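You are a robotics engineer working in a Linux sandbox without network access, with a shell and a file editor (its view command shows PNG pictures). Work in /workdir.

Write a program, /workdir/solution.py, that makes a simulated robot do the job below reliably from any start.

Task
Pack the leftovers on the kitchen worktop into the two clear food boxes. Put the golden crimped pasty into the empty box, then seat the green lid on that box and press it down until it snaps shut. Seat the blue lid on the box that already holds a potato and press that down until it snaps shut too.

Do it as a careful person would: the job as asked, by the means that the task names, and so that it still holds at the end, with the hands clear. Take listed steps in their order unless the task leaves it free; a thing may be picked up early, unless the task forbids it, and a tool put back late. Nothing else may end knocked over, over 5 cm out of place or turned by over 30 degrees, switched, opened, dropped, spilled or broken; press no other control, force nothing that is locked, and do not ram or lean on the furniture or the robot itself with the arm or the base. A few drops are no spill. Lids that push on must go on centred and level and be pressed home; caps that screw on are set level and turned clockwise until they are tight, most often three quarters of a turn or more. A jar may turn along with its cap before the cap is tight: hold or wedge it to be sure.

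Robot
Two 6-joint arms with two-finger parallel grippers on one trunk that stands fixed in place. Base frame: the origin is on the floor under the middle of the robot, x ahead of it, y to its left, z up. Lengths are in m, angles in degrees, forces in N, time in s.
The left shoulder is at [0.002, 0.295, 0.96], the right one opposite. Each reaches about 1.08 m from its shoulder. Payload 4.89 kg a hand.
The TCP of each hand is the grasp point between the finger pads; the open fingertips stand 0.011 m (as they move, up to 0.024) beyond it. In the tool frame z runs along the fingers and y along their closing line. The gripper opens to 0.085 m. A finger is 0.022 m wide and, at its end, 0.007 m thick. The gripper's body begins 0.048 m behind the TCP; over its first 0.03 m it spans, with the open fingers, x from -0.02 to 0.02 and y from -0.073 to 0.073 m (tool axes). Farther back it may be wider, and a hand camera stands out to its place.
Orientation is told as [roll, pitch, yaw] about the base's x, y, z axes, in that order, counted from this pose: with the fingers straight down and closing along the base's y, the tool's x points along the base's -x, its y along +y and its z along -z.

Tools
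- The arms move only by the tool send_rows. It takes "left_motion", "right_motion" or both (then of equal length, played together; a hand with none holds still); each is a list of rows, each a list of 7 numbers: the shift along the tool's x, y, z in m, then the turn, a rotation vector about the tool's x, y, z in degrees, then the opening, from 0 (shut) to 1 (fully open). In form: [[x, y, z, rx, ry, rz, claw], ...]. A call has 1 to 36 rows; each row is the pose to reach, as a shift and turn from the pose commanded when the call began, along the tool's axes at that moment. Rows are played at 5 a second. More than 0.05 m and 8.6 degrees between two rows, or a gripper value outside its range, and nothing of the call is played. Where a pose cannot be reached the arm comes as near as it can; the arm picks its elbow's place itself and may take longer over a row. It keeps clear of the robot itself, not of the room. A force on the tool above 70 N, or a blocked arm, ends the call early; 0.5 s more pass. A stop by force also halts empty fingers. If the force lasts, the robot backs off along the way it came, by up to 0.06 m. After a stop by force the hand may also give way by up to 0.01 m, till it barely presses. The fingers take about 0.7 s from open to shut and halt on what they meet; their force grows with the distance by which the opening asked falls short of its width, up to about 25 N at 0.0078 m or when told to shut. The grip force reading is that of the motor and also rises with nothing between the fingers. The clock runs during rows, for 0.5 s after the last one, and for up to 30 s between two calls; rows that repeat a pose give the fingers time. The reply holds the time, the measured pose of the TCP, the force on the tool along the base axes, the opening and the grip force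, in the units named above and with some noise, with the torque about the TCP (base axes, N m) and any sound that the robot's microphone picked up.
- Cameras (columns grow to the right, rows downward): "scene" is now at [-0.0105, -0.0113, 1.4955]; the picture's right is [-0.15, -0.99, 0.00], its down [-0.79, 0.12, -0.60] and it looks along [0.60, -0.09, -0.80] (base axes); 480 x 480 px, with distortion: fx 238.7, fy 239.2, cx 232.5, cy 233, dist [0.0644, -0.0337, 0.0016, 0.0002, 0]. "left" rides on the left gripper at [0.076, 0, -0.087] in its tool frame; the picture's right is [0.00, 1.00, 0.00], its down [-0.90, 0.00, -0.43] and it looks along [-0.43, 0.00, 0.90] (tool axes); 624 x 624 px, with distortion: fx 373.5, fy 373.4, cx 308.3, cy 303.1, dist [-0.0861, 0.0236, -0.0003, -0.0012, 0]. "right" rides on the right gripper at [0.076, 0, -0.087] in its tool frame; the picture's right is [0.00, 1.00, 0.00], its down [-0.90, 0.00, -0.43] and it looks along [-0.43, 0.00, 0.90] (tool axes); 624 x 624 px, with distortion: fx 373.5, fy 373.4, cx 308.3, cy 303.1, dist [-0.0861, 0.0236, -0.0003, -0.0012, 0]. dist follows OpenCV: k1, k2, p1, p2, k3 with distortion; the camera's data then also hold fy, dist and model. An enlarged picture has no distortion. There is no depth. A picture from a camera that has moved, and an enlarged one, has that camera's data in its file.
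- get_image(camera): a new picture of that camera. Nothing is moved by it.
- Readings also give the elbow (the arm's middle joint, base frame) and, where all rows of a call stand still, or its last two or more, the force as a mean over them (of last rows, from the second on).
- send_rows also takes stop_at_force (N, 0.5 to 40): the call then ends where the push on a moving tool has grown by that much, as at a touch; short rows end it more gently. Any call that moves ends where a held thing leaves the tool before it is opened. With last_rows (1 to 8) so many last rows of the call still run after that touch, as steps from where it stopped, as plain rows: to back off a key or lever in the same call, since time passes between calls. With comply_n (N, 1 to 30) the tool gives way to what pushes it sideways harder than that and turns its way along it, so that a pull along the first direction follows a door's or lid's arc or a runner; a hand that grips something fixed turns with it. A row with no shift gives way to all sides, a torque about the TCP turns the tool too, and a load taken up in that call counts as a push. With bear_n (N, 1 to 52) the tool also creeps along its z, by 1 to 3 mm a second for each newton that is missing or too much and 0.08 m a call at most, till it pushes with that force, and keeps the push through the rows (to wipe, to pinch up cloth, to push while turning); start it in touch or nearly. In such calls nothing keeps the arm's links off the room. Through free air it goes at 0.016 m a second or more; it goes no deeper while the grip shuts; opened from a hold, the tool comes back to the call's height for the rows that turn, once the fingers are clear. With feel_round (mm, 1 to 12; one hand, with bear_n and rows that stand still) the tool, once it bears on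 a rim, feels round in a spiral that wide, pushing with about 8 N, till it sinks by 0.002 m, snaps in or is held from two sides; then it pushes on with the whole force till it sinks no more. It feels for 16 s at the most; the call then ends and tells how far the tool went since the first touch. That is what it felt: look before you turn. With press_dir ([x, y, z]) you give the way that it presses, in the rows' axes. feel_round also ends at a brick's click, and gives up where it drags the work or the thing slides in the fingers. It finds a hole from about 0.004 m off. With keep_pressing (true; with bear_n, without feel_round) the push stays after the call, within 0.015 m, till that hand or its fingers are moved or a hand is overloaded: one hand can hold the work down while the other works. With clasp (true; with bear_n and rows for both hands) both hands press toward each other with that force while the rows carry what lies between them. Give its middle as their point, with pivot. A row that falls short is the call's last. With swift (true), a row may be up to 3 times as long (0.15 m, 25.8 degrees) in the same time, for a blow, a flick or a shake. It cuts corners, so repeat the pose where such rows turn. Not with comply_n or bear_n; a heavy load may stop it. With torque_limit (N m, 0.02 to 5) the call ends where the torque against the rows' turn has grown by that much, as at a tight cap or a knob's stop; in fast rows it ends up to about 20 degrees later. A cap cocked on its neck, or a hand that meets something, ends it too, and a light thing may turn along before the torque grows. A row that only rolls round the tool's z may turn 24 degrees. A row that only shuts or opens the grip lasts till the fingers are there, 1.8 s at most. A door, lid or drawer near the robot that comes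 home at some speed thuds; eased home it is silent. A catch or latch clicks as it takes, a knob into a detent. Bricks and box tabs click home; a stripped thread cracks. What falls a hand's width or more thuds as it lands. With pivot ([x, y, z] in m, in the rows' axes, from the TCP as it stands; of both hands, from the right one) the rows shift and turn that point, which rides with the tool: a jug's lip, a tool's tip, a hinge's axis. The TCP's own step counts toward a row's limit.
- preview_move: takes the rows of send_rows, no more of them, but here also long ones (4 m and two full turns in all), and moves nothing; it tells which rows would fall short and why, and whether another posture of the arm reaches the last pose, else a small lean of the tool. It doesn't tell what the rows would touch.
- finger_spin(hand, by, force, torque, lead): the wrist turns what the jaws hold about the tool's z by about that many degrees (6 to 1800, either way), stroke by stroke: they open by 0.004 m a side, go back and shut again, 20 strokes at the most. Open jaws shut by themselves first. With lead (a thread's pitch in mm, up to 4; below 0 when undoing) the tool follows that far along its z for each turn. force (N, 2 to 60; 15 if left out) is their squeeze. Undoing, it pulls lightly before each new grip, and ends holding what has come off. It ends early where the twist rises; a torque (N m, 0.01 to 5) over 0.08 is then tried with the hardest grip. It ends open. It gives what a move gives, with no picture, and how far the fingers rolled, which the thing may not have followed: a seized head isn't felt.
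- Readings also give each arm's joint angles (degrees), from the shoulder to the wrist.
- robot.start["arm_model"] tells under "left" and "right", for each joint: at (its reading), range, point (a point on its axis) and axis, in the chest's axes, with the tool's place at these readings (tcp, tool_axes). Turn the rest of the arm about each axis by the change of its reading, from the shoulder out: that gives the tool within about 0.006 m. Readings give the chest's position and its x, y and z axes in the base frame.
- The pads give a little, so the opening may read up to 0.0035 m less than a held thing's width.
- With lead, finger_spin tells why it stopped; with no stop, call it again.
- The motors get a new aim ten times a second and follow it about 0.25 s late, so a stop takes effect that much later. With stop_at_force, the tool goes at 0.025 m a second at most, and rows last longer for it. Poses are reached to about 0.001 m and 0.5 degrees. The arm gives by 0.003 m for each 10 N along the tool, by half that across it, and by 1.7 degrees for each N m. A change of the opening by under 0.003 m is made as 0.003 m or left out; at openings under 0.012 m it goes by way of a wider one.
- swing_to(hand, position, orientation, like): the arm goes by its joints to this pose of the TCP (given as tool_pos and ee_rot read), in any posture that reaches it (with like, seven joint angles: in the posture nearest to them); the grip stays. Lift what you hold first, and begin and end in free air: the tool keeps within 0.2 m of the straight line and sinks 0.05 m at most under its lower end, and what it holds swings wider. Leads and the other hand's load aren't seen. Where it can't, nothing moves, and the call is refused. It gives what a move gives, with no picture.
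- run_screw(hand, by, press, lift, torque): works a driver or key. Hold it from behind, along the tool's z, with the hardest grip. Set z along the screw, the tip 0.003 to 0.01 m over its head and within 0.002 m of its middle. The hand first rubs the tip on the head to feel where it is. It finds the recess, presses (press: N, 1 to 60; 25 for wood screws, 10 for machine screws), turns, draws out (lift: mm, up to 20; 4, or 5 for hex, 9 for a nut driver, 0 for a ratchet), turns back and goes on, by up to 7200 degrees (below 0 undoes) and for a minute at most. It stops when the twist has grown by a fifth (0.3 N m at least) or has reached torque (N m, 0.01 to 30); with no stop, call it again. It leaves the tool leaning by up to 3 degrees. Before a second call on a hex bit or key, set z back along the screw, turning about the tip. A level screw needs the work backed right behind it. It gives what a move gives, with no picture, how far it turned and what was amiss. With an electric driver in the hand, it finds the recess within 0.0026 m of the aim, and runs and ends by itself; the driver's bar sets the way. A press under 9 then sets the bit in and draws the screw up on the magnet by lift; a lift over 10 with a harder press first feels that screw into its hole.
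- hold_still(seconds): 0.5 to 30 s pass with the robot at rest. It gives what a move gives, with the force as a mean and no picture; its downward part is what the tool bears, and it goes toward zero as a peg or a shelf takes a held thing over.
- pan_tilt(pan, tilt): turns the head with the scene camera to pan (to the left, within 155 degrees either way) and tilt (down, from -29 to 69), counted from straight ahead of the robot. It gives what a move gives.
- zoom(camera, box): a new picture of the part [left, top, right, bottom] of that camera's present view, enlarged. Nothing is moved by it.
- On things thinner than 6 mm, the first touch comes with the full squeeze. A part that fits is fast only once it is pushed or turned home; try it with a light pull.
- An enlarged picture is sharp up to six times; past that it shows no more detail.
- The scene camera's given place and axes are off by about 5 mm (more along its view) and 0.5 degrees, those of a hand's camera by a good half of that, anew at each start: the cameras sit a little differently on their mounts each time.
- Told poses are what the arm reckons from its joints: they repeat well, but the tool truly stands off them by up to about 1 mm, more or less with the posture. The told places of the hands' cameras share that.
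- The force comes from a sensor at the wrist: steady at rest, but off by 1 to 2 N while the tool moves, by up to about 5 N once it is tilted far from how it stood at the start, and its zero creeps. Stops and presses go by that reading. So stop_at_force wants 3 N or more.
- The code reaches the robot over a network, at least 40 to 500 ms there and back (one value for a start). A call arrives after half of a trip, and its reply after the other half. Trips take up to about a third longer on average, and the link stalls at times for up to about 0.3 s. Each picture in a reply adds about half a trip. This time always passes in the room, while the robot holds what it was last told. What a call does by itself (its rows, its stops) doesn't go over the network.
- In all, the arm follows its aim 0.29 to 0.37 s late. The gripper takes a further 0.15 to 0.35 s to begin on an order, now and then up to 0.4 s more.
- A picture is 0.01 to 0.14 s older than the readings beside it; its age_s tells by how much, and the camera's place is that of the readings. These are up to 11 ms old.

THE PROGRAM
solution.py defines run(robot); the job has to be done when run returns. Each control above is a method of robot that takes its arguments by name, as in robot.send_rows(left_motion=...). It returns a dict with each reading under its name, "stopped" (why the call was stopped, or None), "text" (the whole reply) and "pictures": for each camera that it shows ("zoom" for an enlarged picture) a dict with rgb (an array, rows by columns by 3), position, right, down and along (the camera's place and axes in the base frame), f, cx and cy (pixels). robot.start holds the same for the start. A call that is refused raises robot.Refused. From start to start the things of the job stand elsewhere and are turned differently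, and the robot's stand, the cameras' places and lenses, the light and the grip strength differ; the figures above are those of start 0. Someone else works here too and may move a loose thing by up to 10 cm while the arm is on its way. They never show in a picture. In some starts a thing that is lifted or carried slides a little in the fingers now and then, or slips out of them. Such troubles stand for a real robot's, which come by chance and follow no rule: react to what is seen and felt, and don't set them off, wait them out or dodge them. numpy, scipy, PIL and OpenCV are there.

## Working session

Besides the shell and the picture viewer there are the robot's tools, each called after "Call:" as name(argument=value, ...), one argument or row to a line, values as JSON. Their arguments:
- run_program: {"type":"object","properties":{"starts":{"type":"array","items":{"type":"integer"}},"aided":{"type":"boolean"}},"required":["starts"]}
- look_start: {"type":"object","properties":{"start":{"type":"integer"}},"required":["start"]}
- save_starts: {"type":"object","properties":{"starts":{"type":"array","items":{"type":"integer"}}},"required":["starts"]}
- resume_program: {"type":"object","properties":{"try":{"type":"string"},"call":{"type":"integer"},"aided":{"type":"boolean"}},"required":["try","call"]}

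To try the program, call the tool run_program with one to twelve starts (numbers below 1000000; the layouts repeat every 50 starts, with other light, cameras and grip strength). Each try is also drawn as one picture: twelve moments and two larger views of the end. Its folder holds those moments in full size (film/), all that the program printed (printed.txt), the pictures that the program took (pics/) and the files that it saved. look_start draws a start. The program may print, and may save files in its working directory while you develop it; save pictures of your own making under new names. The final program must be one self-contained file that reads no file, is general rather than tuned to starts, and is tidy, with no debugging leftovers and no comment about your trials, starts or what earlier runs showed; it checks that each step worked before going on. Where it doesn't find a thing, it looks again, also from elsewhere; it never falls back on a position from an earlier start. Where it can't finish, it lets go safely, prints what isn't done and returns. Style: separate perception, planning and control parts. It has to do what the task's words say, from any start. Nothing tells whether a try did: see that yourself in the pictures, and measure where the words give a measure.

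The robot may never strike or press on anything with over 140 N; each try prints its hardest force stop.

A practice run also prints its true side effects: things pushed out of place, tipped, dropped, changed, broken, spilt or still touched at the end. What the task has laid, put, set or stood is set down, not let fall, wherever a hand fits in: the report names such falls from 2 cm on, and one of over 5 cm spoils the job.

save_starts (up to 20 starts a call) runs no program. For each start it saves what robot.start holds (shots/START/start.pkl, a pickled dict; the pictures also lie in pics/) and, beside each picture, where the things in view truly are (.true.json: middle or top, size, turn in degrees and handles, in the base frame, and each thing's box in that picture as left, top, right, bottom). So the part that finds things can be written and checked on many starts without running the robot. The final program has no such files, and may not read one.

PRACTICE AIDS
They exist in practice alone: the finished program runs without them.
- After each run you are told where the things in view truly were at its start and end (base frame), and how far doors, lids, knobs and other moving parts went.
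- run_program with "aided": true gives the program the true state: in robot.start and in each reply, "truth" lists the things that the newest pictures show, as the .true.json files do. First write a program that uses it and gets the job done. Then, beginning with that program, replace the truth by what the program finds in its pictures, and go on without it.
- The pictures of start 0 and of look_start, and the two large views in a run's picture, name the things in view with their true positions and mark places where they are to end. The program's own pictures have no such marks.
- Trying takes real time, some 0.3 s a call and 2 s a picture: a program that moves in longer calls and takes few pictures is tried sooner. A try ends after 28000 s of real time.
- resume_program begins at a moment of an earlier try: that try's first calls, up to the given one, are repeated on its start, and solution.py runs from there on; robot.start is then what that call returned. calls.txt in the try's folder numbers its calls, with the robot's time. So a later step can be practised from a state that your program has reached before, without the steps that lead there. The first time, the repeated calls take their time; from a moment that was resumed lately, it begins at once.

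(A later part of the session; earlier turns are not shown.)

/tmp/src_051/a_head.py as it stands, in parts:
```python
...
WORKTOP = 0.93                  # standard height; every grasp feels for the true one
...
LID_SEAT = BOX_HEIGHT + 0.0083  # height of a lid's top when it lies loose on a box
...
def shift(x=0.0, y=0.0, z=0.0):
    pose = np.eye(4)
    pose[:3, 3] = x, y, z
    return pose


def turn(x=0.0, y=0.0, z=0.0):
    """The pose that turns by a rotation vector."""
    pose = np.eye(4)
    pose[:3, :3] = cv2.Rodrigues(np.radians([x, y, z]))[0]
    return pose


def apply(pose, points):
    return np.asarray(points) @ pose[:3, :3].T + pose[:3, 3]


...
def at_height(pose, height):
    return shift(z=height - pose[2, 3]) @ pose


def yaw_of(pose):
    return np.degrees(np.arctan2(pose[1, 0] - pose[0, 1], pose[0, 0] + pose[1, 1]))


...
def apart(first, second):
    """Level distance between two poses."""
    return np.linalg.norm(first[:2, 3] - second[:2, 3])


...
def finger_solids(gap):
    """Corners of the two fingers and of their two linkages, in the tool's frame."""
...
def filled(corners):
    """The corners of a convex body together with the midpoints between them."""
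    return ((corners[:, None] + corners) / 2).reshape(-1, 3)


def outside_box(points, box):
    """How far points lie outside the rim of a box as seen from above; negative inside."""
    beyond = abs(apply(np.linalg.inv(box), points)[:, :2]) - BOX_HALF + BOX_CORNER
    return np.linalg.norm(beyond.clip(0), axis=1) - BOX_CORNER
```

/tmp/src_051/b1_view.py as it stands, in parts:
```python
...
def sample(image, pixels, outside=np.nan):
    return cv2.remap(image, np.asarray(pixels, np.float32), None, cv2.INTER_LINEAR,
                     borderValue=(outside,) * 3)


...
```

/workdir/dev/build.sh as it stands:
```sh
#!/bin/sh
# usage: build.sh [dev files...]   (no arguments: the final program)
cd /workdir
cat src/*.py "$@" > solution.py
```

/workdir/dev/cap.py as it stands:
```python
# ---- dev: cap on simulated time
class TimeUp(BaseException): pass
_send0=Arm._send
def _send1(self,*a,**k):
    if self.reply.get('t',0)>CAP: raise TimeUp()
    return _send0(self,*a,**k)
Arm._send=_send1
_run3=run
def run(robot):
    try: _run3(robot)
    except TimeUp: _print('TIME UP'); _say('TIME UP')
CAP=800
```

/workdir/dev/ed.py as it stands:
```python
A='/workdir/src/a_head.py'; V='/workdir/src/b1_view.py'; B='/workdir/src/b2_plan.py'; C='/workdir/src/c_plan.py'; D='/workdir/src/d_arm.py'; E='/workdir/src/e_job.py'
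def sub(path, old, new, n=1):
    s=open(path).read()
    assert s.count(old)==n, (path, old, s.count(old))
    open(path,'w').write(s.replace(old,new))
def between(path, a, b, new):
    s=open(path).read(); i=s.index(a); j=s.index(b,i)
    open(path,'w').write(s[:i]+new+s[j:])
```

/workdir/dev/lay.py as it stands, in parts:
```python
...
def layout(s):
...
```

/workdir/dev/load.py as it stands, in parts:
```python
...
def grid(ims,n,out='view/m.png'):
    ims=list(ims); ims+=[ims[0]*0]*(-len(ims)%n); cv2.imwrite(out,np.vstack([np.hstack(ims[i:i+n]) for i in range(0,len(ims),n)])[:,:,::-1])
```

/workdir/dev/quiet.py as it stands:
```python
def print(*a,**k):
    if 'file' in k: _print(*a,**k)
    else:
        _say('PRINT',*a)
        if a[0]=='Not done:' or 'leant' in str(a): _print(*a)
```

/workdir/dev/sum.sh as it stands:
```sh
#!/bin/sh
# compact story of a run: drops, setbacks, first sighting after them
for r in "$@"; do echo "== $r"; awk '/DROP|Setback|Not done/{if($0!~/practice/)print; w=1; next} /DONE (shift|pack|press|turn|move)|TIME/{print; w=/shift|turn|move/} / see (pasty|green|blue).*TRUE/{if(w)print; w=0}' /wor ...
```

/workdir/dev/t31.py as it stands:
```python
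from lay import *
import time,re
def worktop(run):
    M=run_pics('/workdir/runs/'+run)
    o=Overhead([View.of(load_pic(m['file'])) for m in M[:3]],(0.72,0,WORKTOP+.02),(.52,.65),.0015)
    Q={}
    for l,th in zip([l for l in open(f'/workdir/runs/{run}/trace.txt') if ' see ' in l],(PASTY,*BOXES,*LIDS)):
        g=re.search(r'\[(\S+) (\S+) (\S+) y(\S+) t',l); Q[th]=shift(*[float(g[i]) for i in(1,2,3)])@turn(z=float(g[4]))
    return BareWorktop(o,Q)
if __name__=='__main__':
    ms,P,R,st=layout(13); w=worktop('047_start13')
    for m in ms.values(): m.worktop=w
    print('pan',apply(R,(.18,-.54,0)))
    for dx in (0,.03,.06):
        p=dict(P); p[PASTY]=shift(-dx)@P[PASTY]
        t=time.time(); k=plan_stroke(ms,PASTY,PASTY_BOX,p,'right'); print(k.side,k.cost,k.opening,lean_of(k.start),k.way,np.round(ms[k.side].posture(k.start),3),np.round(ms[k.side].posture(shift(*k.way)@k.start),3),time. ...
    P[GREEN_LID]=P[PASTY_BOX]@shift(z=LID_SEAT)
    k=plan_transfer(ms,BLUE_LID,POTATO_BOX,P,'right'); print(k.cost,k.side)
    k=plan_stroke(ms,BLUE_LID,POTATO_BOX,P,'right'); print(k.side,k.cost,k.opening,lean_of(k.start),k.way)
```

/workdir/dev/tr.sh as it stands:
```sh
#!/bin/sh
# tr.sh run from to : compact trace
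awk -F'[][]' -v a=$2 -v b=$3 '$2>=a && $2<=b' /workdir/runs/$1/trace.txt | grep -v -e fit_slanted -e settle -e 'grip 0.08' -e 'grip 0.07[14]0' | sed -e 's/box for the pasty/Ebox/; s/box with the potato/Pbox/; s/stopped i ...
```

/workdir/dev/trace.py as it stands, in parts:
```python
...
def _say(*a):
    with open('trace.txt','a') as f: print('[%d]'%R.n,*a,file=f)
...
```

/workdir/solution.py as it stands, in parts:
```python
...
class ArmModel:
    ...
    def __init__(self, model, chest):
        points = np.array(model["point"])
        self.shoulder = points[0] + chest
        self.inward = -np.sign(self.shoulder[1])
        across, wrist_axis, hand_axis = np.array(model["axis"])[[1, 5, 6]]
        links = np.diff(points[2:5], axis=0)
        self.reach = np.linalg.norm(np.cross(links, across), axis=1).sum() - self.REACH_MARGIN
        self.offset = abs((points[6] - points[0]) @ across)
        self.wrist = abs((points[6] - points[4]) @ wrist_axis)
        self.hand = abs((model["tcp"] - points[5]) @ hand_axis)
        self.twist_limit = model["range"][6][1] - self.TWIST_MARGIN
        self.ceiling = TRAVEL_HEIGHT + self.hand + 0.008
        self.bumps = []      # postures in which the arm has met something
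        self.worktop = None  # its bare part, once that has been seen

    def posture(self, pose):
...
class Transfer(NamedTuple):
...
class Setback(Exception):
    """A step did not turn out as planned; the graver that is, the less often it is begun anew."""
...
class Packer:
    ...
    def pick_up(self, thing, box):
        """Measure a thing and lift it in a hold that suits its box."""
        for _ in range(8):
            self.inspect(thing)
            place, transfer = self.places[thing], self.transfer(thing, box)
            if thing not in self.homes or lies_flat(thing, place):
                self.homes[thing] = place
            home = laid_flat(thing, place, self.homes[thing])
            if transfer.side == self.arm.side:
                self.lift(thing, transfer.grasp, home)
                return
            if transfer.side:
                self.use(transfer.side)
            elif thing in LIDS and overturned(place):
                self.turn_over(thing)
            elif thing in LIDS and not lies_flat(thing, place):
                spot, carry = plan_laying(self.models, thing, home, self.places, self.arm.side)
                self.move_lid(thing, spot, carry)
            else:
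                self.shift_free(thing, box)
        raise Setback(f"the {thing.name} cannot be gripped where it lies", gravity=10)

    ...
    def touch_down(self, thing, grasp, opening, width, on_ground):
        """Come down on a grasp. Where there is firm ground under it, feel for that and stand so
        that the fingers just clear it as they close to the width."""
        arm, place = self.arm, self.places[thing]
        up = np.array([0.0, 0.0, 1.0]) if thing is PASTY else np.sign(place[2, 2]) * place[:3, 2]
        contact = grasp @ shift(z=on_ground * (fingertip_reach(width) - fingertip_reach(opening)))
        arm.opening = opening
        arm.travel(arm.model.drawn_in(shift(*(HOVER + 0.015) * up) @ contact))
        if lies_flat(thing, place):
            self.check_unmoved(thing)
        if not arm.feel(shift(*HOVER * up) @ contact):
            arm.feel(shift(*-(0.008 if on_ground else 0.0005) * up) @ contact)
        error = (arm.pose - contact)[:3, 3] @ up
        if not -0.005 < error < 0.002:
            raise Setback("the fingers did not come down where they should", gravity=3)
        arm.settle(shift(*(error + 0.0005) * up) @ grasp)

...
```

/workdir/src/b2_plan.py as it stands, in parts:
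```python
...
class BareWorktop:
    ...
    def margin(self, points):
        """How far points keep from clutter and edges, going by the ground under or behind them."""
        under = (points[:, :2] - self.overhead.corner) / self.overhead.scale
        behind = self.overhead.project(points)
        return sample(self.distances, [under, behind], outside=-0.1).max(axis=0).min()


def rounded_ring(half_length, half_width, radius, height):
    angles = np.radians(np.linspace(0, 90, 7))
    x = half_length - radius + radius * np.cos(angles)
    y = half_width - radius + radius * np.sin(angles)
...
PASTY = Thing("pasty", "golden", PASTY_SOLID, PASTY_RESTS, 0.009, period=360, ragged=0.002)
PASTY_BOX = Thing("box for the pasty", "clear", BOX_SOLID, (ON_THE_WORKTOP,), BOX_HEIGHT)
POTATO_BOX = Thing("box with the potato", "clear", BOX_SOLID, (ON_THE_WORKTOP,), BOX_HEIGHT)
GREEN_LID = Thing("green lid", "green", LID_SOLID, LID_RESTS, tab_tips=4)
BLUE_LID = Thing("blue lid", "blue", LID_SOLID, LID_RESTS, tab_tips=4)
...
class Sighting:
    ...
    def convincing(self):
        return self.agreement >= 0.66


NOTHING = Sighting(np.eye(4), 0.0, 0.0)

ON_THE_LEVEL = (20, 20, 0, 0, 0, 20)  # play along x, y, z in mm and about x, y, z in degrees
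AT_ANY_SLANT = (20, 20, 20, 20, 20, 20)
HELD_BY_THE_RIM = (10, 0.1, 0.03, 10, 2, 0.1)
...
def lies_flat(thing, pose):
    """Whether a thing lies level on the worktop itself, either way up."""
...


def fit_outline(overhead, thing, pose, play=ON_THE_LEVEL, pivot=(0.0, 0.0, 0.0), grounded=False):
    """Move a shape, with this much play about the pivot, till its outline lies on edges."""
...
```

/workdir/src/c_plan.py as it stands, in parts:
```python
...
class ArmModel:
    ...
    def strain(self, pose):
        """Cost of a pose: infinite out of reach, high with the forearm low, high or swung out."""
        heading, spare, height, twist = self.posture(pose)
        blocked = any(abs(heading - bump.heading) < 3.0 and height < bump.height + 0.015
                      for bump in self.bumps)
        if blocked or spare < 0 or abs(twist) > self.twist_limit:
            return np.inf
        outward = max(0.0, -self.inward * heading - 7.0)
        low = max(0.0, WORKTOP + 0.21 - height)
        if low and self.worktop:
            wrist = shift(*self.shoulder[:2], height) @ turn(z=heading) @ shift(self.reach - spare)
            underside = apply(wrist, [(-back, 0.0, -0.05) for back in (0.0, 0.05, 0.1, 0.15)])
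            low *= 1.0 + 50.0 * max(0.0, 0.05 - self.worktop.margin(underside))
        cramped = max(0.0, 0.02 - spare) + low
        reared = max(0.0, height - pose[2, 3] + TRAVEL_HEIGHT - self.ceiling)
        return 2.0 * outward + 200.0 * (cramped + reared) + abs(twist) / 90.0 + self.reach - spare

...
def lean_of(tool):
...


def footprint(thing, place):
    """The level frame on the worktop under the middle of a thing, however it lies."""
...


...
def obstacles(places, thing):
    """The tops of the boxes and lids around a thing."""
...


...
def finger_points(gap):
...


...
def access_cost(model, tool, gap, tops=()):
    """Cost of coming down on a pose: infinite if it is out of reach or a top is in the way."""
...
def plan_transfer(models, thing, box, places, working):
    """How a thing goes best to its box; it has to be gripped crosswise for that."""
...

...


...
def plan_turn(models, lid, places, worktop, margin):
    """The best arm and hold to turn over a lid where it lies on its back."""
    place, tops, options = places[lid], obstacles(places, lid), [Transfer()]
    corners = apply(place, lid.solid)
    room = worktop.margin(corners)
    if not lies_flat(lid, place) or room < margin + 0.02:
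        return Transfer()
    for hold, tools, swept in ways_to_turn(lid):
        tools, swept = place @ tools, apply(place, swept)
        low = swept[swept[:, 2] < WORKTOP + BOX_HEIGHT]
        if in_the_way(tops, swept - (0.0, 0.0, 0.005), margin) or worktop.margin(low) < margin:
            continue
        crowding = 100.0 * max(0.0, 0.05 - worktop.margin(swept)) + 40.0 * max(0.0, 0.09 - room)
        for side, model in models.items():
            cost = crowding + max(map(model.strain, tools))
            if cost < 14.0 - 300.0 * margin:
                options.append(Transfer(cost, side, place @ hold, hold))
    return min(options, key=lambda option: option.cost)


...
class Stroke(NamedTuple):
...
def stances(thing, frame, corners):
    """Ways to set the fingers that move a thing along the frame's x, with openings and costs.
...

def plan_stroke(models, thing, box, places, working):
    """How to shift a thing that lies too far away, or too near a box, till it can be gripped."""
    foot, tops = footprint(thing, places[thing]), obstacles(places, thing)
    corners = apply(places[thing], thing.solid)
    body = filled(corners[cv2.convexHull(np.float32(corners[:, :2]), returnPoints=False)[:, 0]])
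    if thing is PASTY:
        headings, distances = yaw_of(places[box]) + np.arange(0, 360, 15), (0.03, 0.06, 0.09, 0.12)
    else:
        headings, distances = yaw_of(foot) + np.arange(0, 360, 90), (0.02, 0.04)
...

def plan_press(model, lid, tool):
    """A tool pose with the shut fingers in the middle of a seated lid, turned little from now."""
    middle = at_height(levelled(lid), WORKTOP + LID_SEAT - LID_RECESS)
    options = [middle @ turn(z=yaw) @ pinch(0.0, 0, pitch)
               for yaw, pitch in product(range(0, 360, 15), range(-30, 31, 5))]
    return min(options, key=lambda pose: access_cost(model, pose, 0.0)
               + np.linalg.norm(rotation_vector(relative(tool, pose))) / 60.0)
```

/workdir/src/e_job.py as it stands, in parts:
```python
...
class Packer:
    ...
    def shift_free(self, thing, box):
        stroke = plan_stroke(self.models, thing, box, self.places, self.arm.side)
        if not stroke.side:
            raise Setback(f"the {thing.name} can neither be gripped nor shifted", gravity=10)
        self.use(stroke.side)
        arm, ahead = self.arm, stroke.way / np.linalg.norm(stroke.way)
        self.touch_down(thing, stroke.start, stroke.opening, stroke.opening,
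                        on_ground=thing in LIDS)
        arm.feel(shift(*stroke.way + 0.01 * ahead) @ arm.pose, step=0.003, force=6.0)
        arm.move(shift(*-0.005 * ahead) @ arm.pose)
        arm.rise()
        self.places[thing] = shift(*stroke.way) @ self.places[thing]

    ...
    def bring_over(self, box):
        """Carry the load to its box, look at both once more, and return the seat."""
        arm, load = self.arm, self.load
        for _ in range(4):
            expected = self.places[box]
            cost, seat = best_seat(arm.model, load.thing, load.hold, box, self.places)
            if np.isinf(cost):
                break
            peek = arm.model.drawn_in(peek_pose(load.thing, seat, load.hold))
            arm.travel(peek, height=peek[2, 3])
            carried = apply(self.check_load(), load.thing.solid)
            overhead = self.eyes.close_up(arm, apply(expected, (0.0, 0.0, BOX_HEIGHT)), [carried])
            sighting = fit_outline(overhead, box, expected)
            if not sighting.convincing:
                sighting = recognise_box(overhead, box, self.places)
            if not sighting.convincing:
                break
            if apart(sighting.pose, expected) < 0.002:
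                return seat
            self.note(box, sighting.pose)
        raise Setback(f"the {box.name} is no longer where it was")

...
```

View /tmp/m.png

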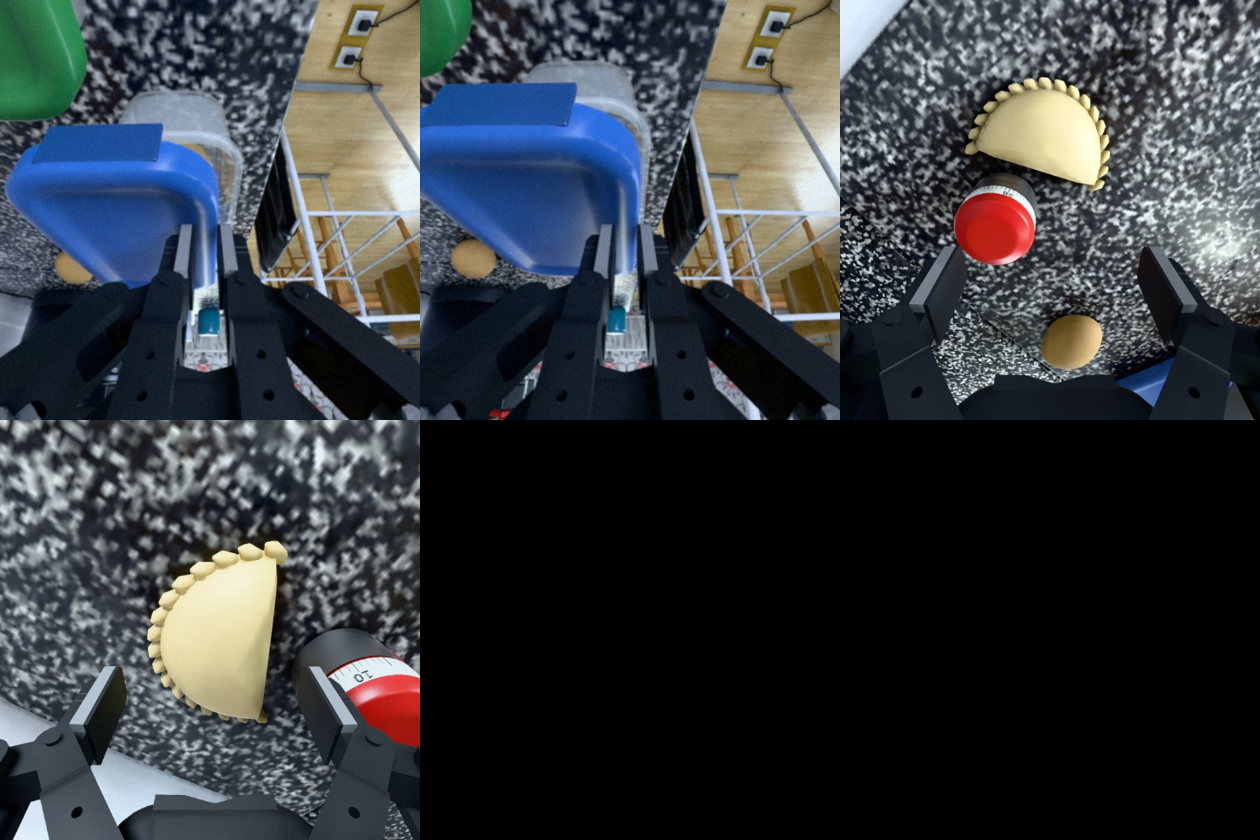

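```bash
cd /workdir/dev; grep -h "bring_over" ../runs/05[34]*/trace.txt | grep -o " 0\.[0-9]*/[0-9.]* " | tr -d '\n'; echo
python3 - <<'EOF'
from ed import *
sub(B,'''        return sample(self.distances, [under, behind], outside=-0.1).max(axis=0).min()
''','''        return sample(self.distances, [under, behind], outside=-0.1).max(axis=0).min()

    def crowding(self, points, room):
        """How much the points lack of having that much room."""
        return max(0.0, room - self.margin(points))
''')
sub(C,"max(0.0, 0.05 - self.worktop.margin(underside))","self.worktop.crowding(underside, 0.05)")
sub(C,'''    corners = apply(place, lid.solid)
    room = worktop.margin(corners)
    if not lies_flat(lid, place) or room < margin + 0.02:''','''    corners = apply(place, lid.solid)
    if not lies_flat(lid, place) or worktop.margin(corners) < margin + 0.02:''')
sub(C,"100.0 * max(0.0, 0.05 - worktop.margin(swept)) + 40.0 * max(0.0, 0.09 - room)","100.0 * worktop.crowding(swept, 0.05) + 40.0 * worktop.crowding(corners, 0.09)")
between(C,'def plan_stroke(','def plan_press(','''def plan_stroke(models, thing, box, places, worktop, working):
    """How to shift a thing that lies too far away, or too near another, till it can be gripped."""
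    foot, tops = footprint(thing, places[thing]), obstacles(places, thing)
    corners = apply(places[thing], thing.solid)
    body = filled(corners[cv2.convexHull(np.float32(corners[:, :2]), returnPoints=False)[:, 0]])
    if thing is PASTY:
        headings, distances = yaw_of(places[box]) + np.arange(0, 360, 15), (0.03, 0.06, 0.09, 0.12)
    else:
        headings, distances = yaw_of(foot) + np.arange(0, 360, 90), (0.02, 0.04)

    def room(way):
        return min(outside_box(body + way, top).min() for top in tops)

    best = Stroke()
    for heading in headings:
        frame = shift(*foot[:3, 3]) @ turn(z=heading)
        for distance in distances:
            ways = np.outer(np.linspace(0.0, distance, 5), frame[:3, 0])
            if min(map(room, ways)) < min(0.005, room(0.0) - 0.002):
                break
            shifted = {**places, thing: shift(*ways[-1]) @ at_height(foot, thing.rests[0][2, 3])}
            then = plan_transfer(models, thing, box, shifted, working).cost + 30.0 * distance
            then += sum(400.0 * worktop.crowding(body + way, 0.045) for way in ways[2::2])
            if then >= best.cost:
                continue
            for side, (start, opening, cost) in product(models, stances(thing, frame, corners)):
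                cost += 800.0 * worktop.crowding(apply(start, finger_points(opening)), 0.02)
                cost += then + max(access_cost(models[side], shift(*way) @ start, opening, tops)
                                   for way in ways)
                if cost < best.cost:
                    best = Stroke(cost, side, opening, start, ways[-1])
    return best


''')
sub(E,"plan_stroke(self.models, thing, box, self.places, self.arm.side)","plan_stroke(self.models, thing, box, self.places, self.worktop, self.arm.side)")
sub(E,'''            sighting = fit_outline(overhead, box, expected)
            if not sighting.convincing:
''','''            sighting = fit_outline(overhead, box, expected)
            if sighting.glimpsed and apart(sighting.pose, expected) < 0.005:
                return seat
            if not sighting.convincing:
''')
sub(B,'''        return self.agreement >= 0.66
''','''        return self.agreement >= 0.66

    @property
    def glimpsed(self):
        """Too little shows to measure the thing by, but what shows does fit."""
        return self.visible < 0.33 and self.support >= self.visible / 2
''')
EOF
cat > t34.py <<'EOF'
from t31 import *
ims=[]
def show(w,ms,P,th,box,name):
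    t=time.time(); k=plan_stroke(ms,th,box,P,w,'left'); print(name,k.side,'%.0f'%k.cost,k.opening,'lean %.0f'%lean_of(k.start),k.way,'%.1fs'%(time.time()-t))
    o=w.overhead; im=np.clip(o.rgb*170,0,255).astype(np.uint8); im[w.distances<0]//=np.array([1,2,2],np.uint8); im=im.copy()
    for pts,c in ((apply(P[th],th.solid),(0,255,0)),(apply(P[th],th.solid)+k.way,(0,255,255)),(apply(k.start,finger_solids(k.opening)[:2].reshape(-1,3)),(255,255,0))):
        for u,v in (pts[:,:2]-o.corner)/o.scale: cv2.circle(im,(int(u),int(v)),1,c,-1)
    u,v=((P[th][:2,3]-o.corner)/o.scale).astype(int); im=np.pad(im,((160,160),(160,160),(0,0))); ims.append(im[v:v+320,u:u+320])
for run,s in (('054_start130',30),('053_start80',30),('054_start13',13),('053_start69',19)):
    ms,P,R,st=layout(s); w=worktop(run)
    for m in ms.values(): m.worktop=w
    show(w,ms,P,PASTY,PASTY_BOX,run)
    if run.endswith('130'):
        P[PASTY]=shift(.911,.282,WORKTOP)@turn(z=-143); show(w,ms,P,PASTY,PASTY_BOX,'stuck')
        print(w.margin(apply(plan_transfer(ms,PASTY,PASTY_BOX,P,'left').grasp,finger_points(.085))))
    if s==13:
        P[GREEN_LID]=P[PASTY_BOX]@shift(z=LID_SEAT); show(w,ms,P,BLUE_LID,POTATO_BOX,'blue')
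grid(ims,3,'/tmp/m.png')
EOF
python3 t34.py
```

```text
 0.33/0.34  0.39/0.39  0.37/0.39  0.37/0.39  0.30/0.34  0.39/0.41  0.36/0.41  0.37/0.38  0.37/0.41  0.38/0.39  0.38/0.39  0.41/0.41  0.37/0.38  0.31/0.34  0.38/0.39  0.39/0.39  0.36/0.36  0.20/0.20  0.39/0.42  0.33/0.33  0.38/0.39  0.39/0.39  0.34/0.34  0.30/0.33  0.36/0.39  0.37/0.39  0.39/0.39  0.32/0.36  0.39/0.39  0.37/0.39  0.34/0.34  0.39/0.39  0.39/0.41  0.33/0.36  0.33/0.39  0.40/0.42  0.33/0.34  0.34/0.39  0.37/0.39  0.33/0.34  0.39/0.41  0.36/0.41  0.35/0.39  0.33/0.34  0.37/0.39  0.38/0.39  0.38/0.38  0.36/0.36  0.20/0.31  0.22/0.27  0.16/0.19  0.06/0.06  0.08/0.08  0.02/0.02  0.34/0.34  0.38/0.39  0.39/0.39  0.33/0.33  0.39/0.39  0.41/0.45  0.42/0.44  0.33/0.33  0.38/0.41  0.36/0.41  0.35/0.41  0.38/0.41  0.34/0.34  0.39/0.39  0.39/0.39 
054_start130 left 32 0.0 lean 28 [-0.05  0.04  0.  ] 9.7s
stuck left 40 0.04 lean 20 [-0.03 -0.08  0.  ] 13.5s
-0.01436252
053_start80 left 31 0.0 lean 22 [-0.04  0.08  0.  ] 9.9s
054_start13 right 54 0.0 lean 28 [-0.09  0.08  0.  ] 7.2s
blue left 73 0.0 lean 40 [-0.03  0.03  0.  ] 0.6s
053_start69 left 6 0.04 lean 0 [-0.01  0.06  0.  ] 10.3s
```

View /tmp/m.png

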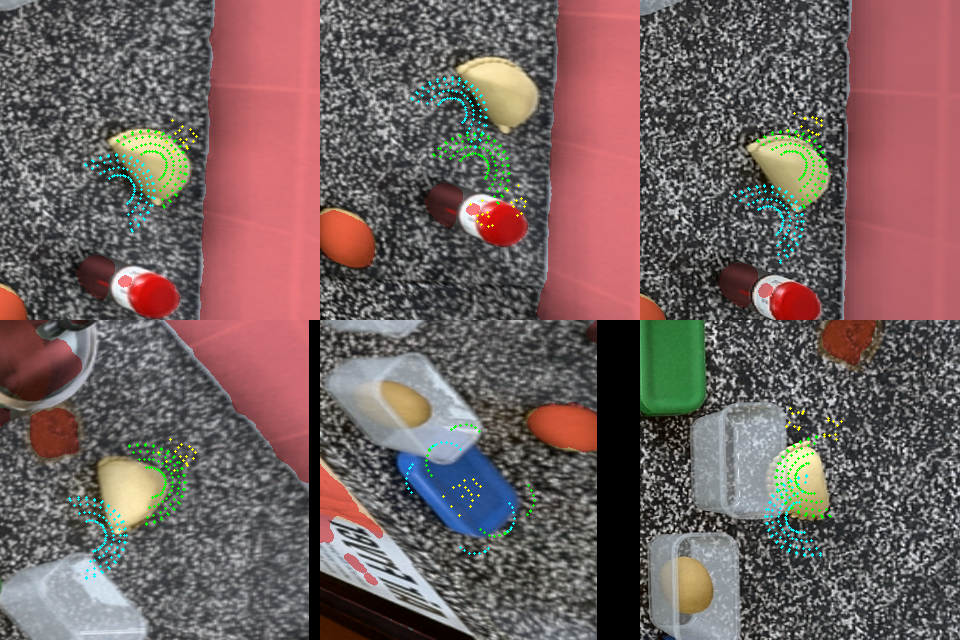

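```bash
cd /workdir/dev; python3 - <<'EOF'
from ed import *
sub(E,'''            place, transfer = self.places[thing], self.transfer(thing, box)
''','''            place, snag = self.places[thing], self.snags.pop(thing, None)
            stuck = snag is not None and apart(place, snag) < 0.004 and lies_flat(thing, place)
            transfer = Transfer() if stuck else self.transfer(thing, box)
''')
sub(E,'''            raise Setback("the fingers did not come down where they should", gravity=3)
''','''            self.snags[thing] = place
            raise Setback("the fingers did not come down where they should", gravity=3)
''')
sub(E,'''        self.worktop = None
''','''        self.snags = {}   # where it lay when something kept the fingers from it
        self.worktop = None
''')
EOF
cd ..; cat > dev/e14.py <<'EOF'
# ---- dev: the first push ignores the clutter
class Free:
    def crowding(s,p,r): return 0.0
_ps=plan_stroke; FIRST=[1]
def plan_stroke(m,t,b,p,w,k):
    if FIRST and p[PASTY][1,3]>.1: FIRST.pop(); w=Free()
    s=_ps(m,t,b,p,w,k); _say('STROKE',s.side,s.cost,s.opening,s.way); return s
EOF
dev/build.sh dev/rec.py dev/trace.py dev/quiet.py dev/e14.py dev/cap.py; sed -i 's/^CAP=800/CAP=650/' solution.py; python3 -c "import solution"; awk 'length>100{print FILENAME": "FNR": "length}' src/*.py
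```

```text
(no output)
```

Call:
run_program(
  starts=[13,63,130,180],
  aided=true,
)

```text
start 13: the program ran to its end; ended at 654 s after 273 calls; force stops 0; side effects: food box/cap is still touched; picture: runs/055_start13/film.png
truly, at the start (base frame, m): pasty middle [1.017, -0.273, 0.947], turned -102.0 degrees; food box middle [0.874, -0.082, 0.96], turned -132.0 degrees; food box middle [0.943, 0.098, 0.96], turned -132.0 degrees; cooker front left knob middle [0.263, -0.543, 0.857], turned to 180.0 degrees (shut 180.0, open 0.0); cooker back left knob middle [0.194, -0.62, 0.857], turned to 180.0 degrees (shut 180.0, open 0.0)
truly, at the end (base frame, m): pasty middle [0.879, -0.097, 0.963], turned -125.0 degrees; food box middle [0.888, -0.107, 0.96], turned -145.0 degrees; food box middle [0.943, 0.098, 0.96], turned -132.0 degrees; lid middle [0.909, -0.166, 1.02], turned -146.0 degrees; baking potato middle [0.943, 0.098, 0.959], turned -132.0 degrees; top north units drawer middle [1.06, -0.012, 0.805], slid to 0.0 (shut 0.0, open 0.475); saucepan lid middle [0.722, -0.427, 1.045], turned 168.0 degrees; saucepan middle [0.64, -0.41, 0.979], turned 168.0 degrees; lid middle [1.064, 0.218, 0.948], turned -132.0 degrees; baking potato middle [1.231, 0.135, 0.954], turned -132.0 degrees
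truly, parts that move: cooker front left knob turns from 180 (shut) to 0 (open) degrees: 180 at the start, 180 to 180 on the way, 180 at the end; cooker back left knob turns from 180 (shut) to 0 (open) degrees: 180 at the start, 180 to 180 on the way, 180 at the end; top north units drawer slides from 0 (shut) to 475 (open) mm: 0 at the start, 0 to 0 on the way, 0 at the end; dial turns from 0 (shut) to 355 (open) degrees: 0 at the start, 0 to 0 on the way, 0 at the end; second north units drawer slides from 0 (shut) to 475 (open) mm: 0 at the start, 0 to 0 on the way, 0 at the end
TIME UP

start 63: the program ran to its end; ended at 291 s after 86 calls; force stops 0; side effects: none; picture: runs/055_start63/film.png
truly, at the start (base frame, m): pasty middle [1.017, -0.273, 0.947], turned -102.0 degrees; food box middle [0.874, -0.082, 0.96], turned -132.0 degrees; food box middle [0.943, 0.098, 0.96], turned -132.0 degrees; lid middle [0.708, -0.148, 0.948], turned -132.0 degrees; saucepan lid middle [0.722, -0.427, 1.045], turned 168.0 degrees
truly, at the end (base frame, m): pasty middle [1.037, -0.204, 0.947], turned -122.0 degrees; food box middle [0.874, -0.082, 0.96], turned -132.0 degrees; food box middle [0.943, 0.098, 0.96], turned -132.0 degrees
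truly, parts that move: top north units drawer slides from 0 (shut) to 475 (open) mm: 0 at the start, 0 to 0 on the way, 0 at the end; dial turns from 0 (shut) to 355 (open) degrees: 0 at the start, 0 to 0 on the way, 0 at the end; second north units drawer slides from 0 (shut) to 475 (open) mm: 0 at the start, 0 to 0 on the way, 0 at the end
  [46] the right forearm leant on something, up to 54 N 
  [47] the right forearm leant on something, up to 16 N 
  [64] the right forearm leant on something, up to 75 N 
  [65] the right forearm leant on something, up to 30 N 
  [66] the right forearm leant on something, up to 14 N 
Not done: put the pasty into the empty box
Not done: shut the box for the pasty with the green lid
Not done: shut the box with the potato with the blue lid
Not done: leave the box for the pasty in its place
Not done: leave the box with the potato in its place

start 130: the program ran to its end; ended at 629 s after 194 calls; force stops 0; side effects: none; picture: runs/055_start130/film.png
truly, at the start (base frame, m): pasty middle [0.953, 0.174, 0.947], turned -125.0 degrees; food box middle [0.705, -0.113, 0.96], turned 158.0 degrees; food box middle [0.515, 0.171, 0.96], turned -88.0 degrees; lid middle [0.518, -0.169, 0.948], turned -88.0 degrees; baking potato middle [0.515, 0.171, 0.959], turned -88.0 degrees; saucepan lid middle [0.723, -0.36, 1.045], turned -148.0 degrees; lid middle [0.519, 0.341, 0.948], turned -88.0 degrees; saucepan middle [0.652, -0.404, 0.979], turned -148.0 degrees; baking potato middle [0.697, 0.398, 0.954], turned -88.0 degrees
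truly, at the end (base frame, m): pasty middle [0.911, 0.281, 0.947], turned -143.0 degrees; food box middle [0.705, -0.113, 0.96], turned 158.0 degrees; food box middle [0.515, 0.171, 0.96], turned -88.0 degrees
truly, parts that move: top north units drawer slides from 0 (shut) to 475 (open) mm: 0 at the start, 0 to 0 on the way, 0 at the end; dial turns from 0 (shut) to 355 (open) degrees: 0 at the start, 0 to 0.1 on the way, 0.1 at the end; second north units drawer slides from 0 (shut) to 475 (open) mm: 0 at the start, 0 to 0 on the way, 0 at the end; pressure cooker lid claw slides from 0 (shut) to 20 (open) mm: 0 at the start, 0 to 0 on the way, 0 at the end; pressure cooker stop button slides from 0 (shut) to 3 (open) mm: -0 at the start, -0 to -0 on the way, -0 at the end; pressure cooker lid catch slides from 0 (shut) to 20 (open) mm: 0 at the start, 0 to 0 on the way, 0 at the end; pressure cooker start button slides from 0 (shut) to 3 (open) mm: -0 at the start, -0 to -0 on the way, -0 at the end
Not done: put the pasty into the empty box
Not done: shut the box for the pasty with the green lid
Not done: shut the box with the potato with the blue lid
Not done: leave the box for the pasty in its place
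Not done: leave the box with the potato in its place

start 180: the program ran to its end; ended at 556 s after 161 calls; force stops 0; side effects: none; picture: runs/055_start180/film.png
truly, at the start (base frame, m): pasty middle [0.953, 0.174, 0.947], turned -125.0 degrees; food box middle [0.705, -0.112, 0.96], turned 158.0 degrees; food box middle [0.515, 0.171, 0.96], turned -88.0 degrees; baking potato middle [0.515, 0.171, 0.959], turned -88.0 degrees; lid middle [0.519, 0.342, 0.948], turned -88.0 degrees; lid middle [0.518, -0.169, 0.948], turned -88.0 degrees; baking potato middle [0.696, 0.399, 0.954], turned -88.0 degrees
truly, at the end (base frame, m): pasty middle [0.917, 0.287, 0.947], turned -140.0 degrees; food box middle [0.741, -0.058, 0.96], turned 159.0 degrees; food box middle [0.515, 0.171, 0.96], turned -88.0 degrees
truly, parts that move: top north units drawer slides from 0 (shut) to 475 (open) mm: 0 at the start, 0 to 0 on the way, 0 at the end; dial turns from 0 (shut) to 355 (open) degrees: 0 at the start, 0 to 0 on the way, 0 at the end; second north units drawer slides from 0 (shut) to 475 (open) mm: 0 at the start, 0 to 0 on the way, 0 at the end; pressure cooker lid claw slides from 0 (shut) to 20 (open) mm: 0 at the start, 0 to 0 on the way, 0 at the end; pressure cooker stop button slides from 0 (shut) to 3 (open) mm: -0 at the start, -0 to -0 on the way, -0 at the end; pressure cooker lid catch slides from 0 (shut) to 20 (open) mm: 0 at the start, 0 to 0 on the way, 0 at the end; pressure cooker start button slides from 0 (shut) to 3 (open) mm: -0 at the start, -0 to -0 on the way, -0 at the end
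Not done: put the pasty into the empty box
Not done: shut the box for the pasty with the green lid
Not done: shut the box with the potato with the blue lid
Not done: leave the box for the pasty in its place
Not done: leave the box with the potato in its place
```

```bash
cd /workdir; N=30 dev/sum.sh 055_start13; dev/tr.sh 055_start63 17 86 | grep -v "Ebox\|Not done" | cut -c1-150; echo; dev/tr.sh 055_start130 30 66 | grep -v Ebox| cut -c1-150; dev/tr.sh 055_start180 36 62 | grep -v Ebox| cut -c1-150
```

```text
== 055_start13
[34] DONE shift_free right lean 28
[37] see pasty 0.97/1.00 [0.9300 y-101.0 t0.0] TRUE [0.932, -0.185, 0.947] y-101.0 t0
[55]  9 (right hand): the held thing left the tool
[60] see pasty 0.91/1.00 [0.9748 y-98.7 t116.9] TRUE [0.859, -0.074, 0.963] y-114.0 t118
[60] DONE pack_pasty right lean 10
[75]  5 (right hand): the held thing left the tool
[79] see green lid 0.47/0.48 [0.9300 y0.0 t180.0] TRUE [0.691, -0.134, 0.948] y-137.0 t0
[104] the green lid does not lie on the box
[113] see green lid 0.95/1.00 [0.9570 y42.4 t0.0] TRUE [0.691, -0.134, 0.948] y-138.0 t0
[134] the green lid does not lie on the box
[143] see green lid 0.95/1.00 [0.9570 y41.6 t0.0] TRUE [0.692, -0.134, 0.948] y-138.0 t0
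[165] the green lid does not lie on the box
[166]  2 (right hand): the held thing left the tool
[170] see green lid 0.93/0.94 [0.9765 y47.7 t44.5] TRUE [0.831, -0.048, 0.971] y-132.0 t46
[194] the green lid does not lie on the box
[203] see green lid 0.95/1.00 [0.9570 y41.8 t0.0] TRUE [0.693, -0.135, 0.948] y-138.0 t0
[224] the green lid does not lie on the box
[225]  3 (right hand): the held thing left the tool
[229] see green lid 0.88/0.91 [1.0012 y33.6 t17.6] TRUE [0.872, -0.084, 0.993] y-146.0 t18
[251] the green lid does not lie on the box
[260] see green lid 0.95/1.00 [0.9570 y42.0 t0.0] TRUE [0.692, -0.134, 0.948] y-138.0 t0
[273] TIME UP
[25] see pasty 0.36/0.81 [0.9467 0.1105 y79.5] TRUE [1.017, -0.273, 0.947] y-102.0 t0
[27] see pasty 0.92/1.00 [1.0112 -0.2739 0.9350 y-106.4 t9.6] TRUE [1.017, -0.273, 0.947] y-102.0 t0
[27] STROKE right 48.9533688944588 0.0 [-0.08936202  0.08009013  0.        ]
[29] feel False [-0.   0.2  0.5] z 0.9869 gap 0.0000 g 21.2
[30] feel False [-0.2 -0.2 -0.2] z 0.9607 gap 0.0000 g 20.6
[35] feel False [-0.3 -0.3  0. ] z 0.9613 gap 0.0000 g 20.8
[37] DONE shift_free right lean 28
[40] see pasty 0.52/0.52 [1.0365 -0.2026 y-122.2] TRUE [1.037, -0.204, 0.947] y-122.0 t0
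[42] see pasty 0.88/1.00 [1.0354 -0.2050 y-122.2] TRUE [1.037, -0.204, 0.947] y-122.0 t0
[42] STROKE right 99.68568608773558 0.0 [-0.04468101  0.04004507  0.        ]
[44] check_unmoved pasty 0.01/0.02 (-0.8 -1.4 0.0 mm; 0.0 -0.0 -0.2 deg) [1.0346 -0.2036 y-122.5] TRUE [1.037, -0.204, 0.947] y-122.0 t0
[45] feel False [ 0.6 -0.6  0.1] z 0.9855 gap 0.0000 g 23.0
[46] PRINT   [46] the right forearm leant on something, up to 54 N 
[46] PRINT   [46] STOP  18 (right hand): the arm was blocked (forearm on something outside); the co
[46] PRINT Setback: the arm brushed against something
[47] PRINT   [47] the right forearm leant on something, up to 16 N 
[47] grip 0.0120 z 0.9732 gap 0.0119 g 0.0
[48] DONE set_down right lean 36
[51] see pasty 0.36/1.00 [0.7521 0.0595 y48.2] TRUE [1.037, -0.204, 0.947] y-122.0 t0
[53] see pasty 0.84/1.00 [1.0355 -0.2051 y-122.2] TRUE [1.037, -0.204, 0.947] y-122.0 t0
[53] STROKE right 109.66331915418522 0.0 [-0.0535008   0.02715998  0.        ]
[62] check_unmoved pasty 0.00/0.00 (-0.0 0.0 0.0 mm; 0.0 -0.0 0.0 deg) [1.0355 -0.2051 y-122.2] TRUE [1.037, -0.204, 0.947] y-122.0 t0
[63] feel False [-0.2  0.  -0.1] z 0.9854 gap 0.0000 g 23.6
[64] PRINT   [64] the right forearm leant on something, up to 75 N 
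[64] PRINT   [64] STOP  16 (right hand): the arm was blocked (forearm on something outside); the co
[64] PRINT Setback: the arm brushed against something
[65] PRINT   [65] the right forearm leant on something, up to 30 N 
[65] grip 0.0120 z 0.9843 gap 0.0119 g 0.1
[66] PRINT   [66] the right forearm leant on something, up to 14 N 
[66] PRINT Setback: the arm brushed against something
[67] grip 0.0239 z 1.0070 gap 0.0241 g 0.0
[68] DONE set_down right lean 45
[71] see pasty 0.34/0.95 [0.7255 0.0292 y48.3] TRUE [1.037, -0.204, 0.947] y-122.0 t0
[73] see pasty 0.89/1.00 [1.0351 -0.2050 y-122.2] TRUE [1.037, -0.204, 0.947] y-122.0 t0
[73] STROKE  inf 0.0 None
[73] PRINT Setback: the pasty can neither be gripped nor shifted
[74] DONE set_down right lean 30
[76] see pasty 0.34/0.94 [0.7718 0.0110 0.9910 y48.1] TRUE [1.037, -0.204, 0.947] y-122.0 t0
[78] see pasty 0.90/1.00 [1.0354 -0.2047 y-122.3] TRUE [1.037, -0.204, 0.947] y-122.0 t0
[78] STROKE  inf 0.0 None
[78] PRINT Setback: the pasty can neither be gripped nor shifted
[79] DONE set_down right lean 30
[81] see pasty 0.36/1.00 [0.7270 0.0317 y48.2] TRUE [1.037, -0.204, 0.947] y-122.0 t0
[83] see pasty 0.85/1.00 [1.0351 -0.2046 y-122.2] TRUE [1.037, -0.204, 0.947] y-122.0 t0
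[83] STROKE  inf 0.0 None
[83] PRINT Setback: the pasty can neither be gripped nor shifted
[84] DONE set_down right lean 30
[86] END pasty [1.037, -0.204, 0.947] -122.0 0
[86] END food box [0.874, -0.082, 0.96] -132.0 0
[86] END food box [0.943, 0.098, 0.96] -132.0 0
[86] END lid [0.708, -0.148, 0.948] -132.0 0
[86] END lid [1.064, 0.218, 0.948] -132.0 0

[32] feel False [ 0.6 -0.8  0. ] z 0.9597 gap 0.0399 g 1.0
[34] DONE shift_free left lean 30
[37] see pasty 0.92/1.00 [0.9113 0.2817 y-143.8] TRUE [0.911, 0.281, 0.947] y-143.0 t0
[39] check_unmoved pasty 0.92/1.00 (0.6 0.5 0.0 mm; 0.0 -0.0 0.1 deg) [0.9111 0.2810 y-143.7] TRUE [0.911, 0.281, 0.947] y-143.0 t0
[40] feel False [-0.8  0.8 -0.1] z 0.9667 gap 0.0852 g 0.1
[42] feel True [-0.3  0.1 24.2] z 0.9580 gap 0.0852 g 0.0
[42] PRINT Setback: the fingers did not come down where they should
[44] DONE set_down left lean 0
[46] see pasty 0.29/0.48 [0.8208 -0.2071 y-115.8] TRUE [0.911, 0.281, 0.947] y-143.0 t0
[48] see pasty 0.91/1.00 [0.9114 0.2817 y-143.6] TRUE [0.911, 0.281, 0.947] y-143.0 t0
[48] STROKE left 39.718634584283734 0.04 [-0.03346564 -0.0835467   0.        ]
[51] check_unmoved pasty 0.18/0.48 (2.4 1.2 0.0 mm; 0.0 -0.0 2.0 deg) [0.9102 0.2793 y-141.6] TRUE [0.911, 0.281, 0.947] y-143.0 t0
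[51] PRINT Setback: the pasty has been moved
[52] grip 0.0429 z 0.9999 gap 0.0428 g 0.1
[53] DONE set_down left lean 20
[56] see pasty 0.31/0.52 [0.8170 -0.2072 y-121.4] TRUE [0.911, 0.281, 0.947] y-143.0 t0
[58] see pasty 0.94/1.00 [0.9114 0.2818 y-143.4] TRUE [0.911, 0.281, 0.947] y-143.0 t0
[60] check_unmoved pasty 0.92/1.00 (0.5 0.4 0.0 mm; 0.0 -0.0 -0.2 deg) [0.9112 0.2812 y-143.6] TRUE [0.911, 0.281, 0.947] y-143.0 t0
[61] feel False [-0.2  0.4 -0.1] z 0.9667 gap 0.0852 g 0.0
[63] feel True [-0.1  0.2 24.7] z 0.9585 gap 0.0852 g 0.1
[63] PRINT Setback: the fingers did not come down where they should
[65] DONE set_down left lean 0
[37] check_unmoved pasty 0.92/1.00 (-0.3 0.5 0.0 mm; 0.0 -0.0 -0.2 deg) [0.9105 0.2817 y-141.4] TRUE [0.91, 0.281, 0.947] y-141.0 t0
[38] feel False [0.  0.5 0.1] z 0.9669 gap 0.0848 g 0.1
[40] feel True [ 0.1  0.1 24.5] z 0.9583 gap 0.0853 g 0.3
[40] PRINT Setback: the fingers did not come down where they should
[42] DONE set_down left lean 0
[44] see pasty 0.19/0.36 [0.7935 -0.1877 y-156.7] TRUE [0.91, 0.281, 0.947] y-141.0 t0
[46] see pasty 0.97/1.00 [0.9093 0.2817 y-141.0] TRUE [0.91, 0.281, 0.947] y-141.0 t0
[46] STROKE left 37.12797975424605 0.04 [0.02961934 0.0047639  0.        ]
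[48] check_unmoved pasty 0.33/0.44 (0.8 -0.0 0.0 mm; 0.0 -0.0 -0.0 deg) [0.9087 0.2812 y-141.1] TRUE [0.91, 0.281, 0.947] y-141.0 t0
[49] feel False [ 0.2 -0.2  0.1] z 0.9823 gap 0.0399 g 0.0
[50] feel False [0.2 0.  0.7] z 0.9574 gap 0.0399 g 0.0
[53] feel False [ 0.1  0.1 -0.1] z 0.9579 gap 0.0403 g 0.9
[55] DONE shift_free left lean 0
[58] see pasty 0.95/1.00 [0.9166 0.2866 y-140.9] TRUE [0.917, 0.287, 0.947] y-140.0 t0
[60] check_unmoved pasty 0.91/1.00 (-0.9 0.5 0.0 mm; 0.0 -0.0 -0.2 deg) [0.9177 0.2869 y-141.1] TRUE [0.917, 0.287, 0.947] y-140.0 t0
[61] feel False [ 0.2  0.3 -0.3] z 0.9665 gap 0.0853 g 0.1
```

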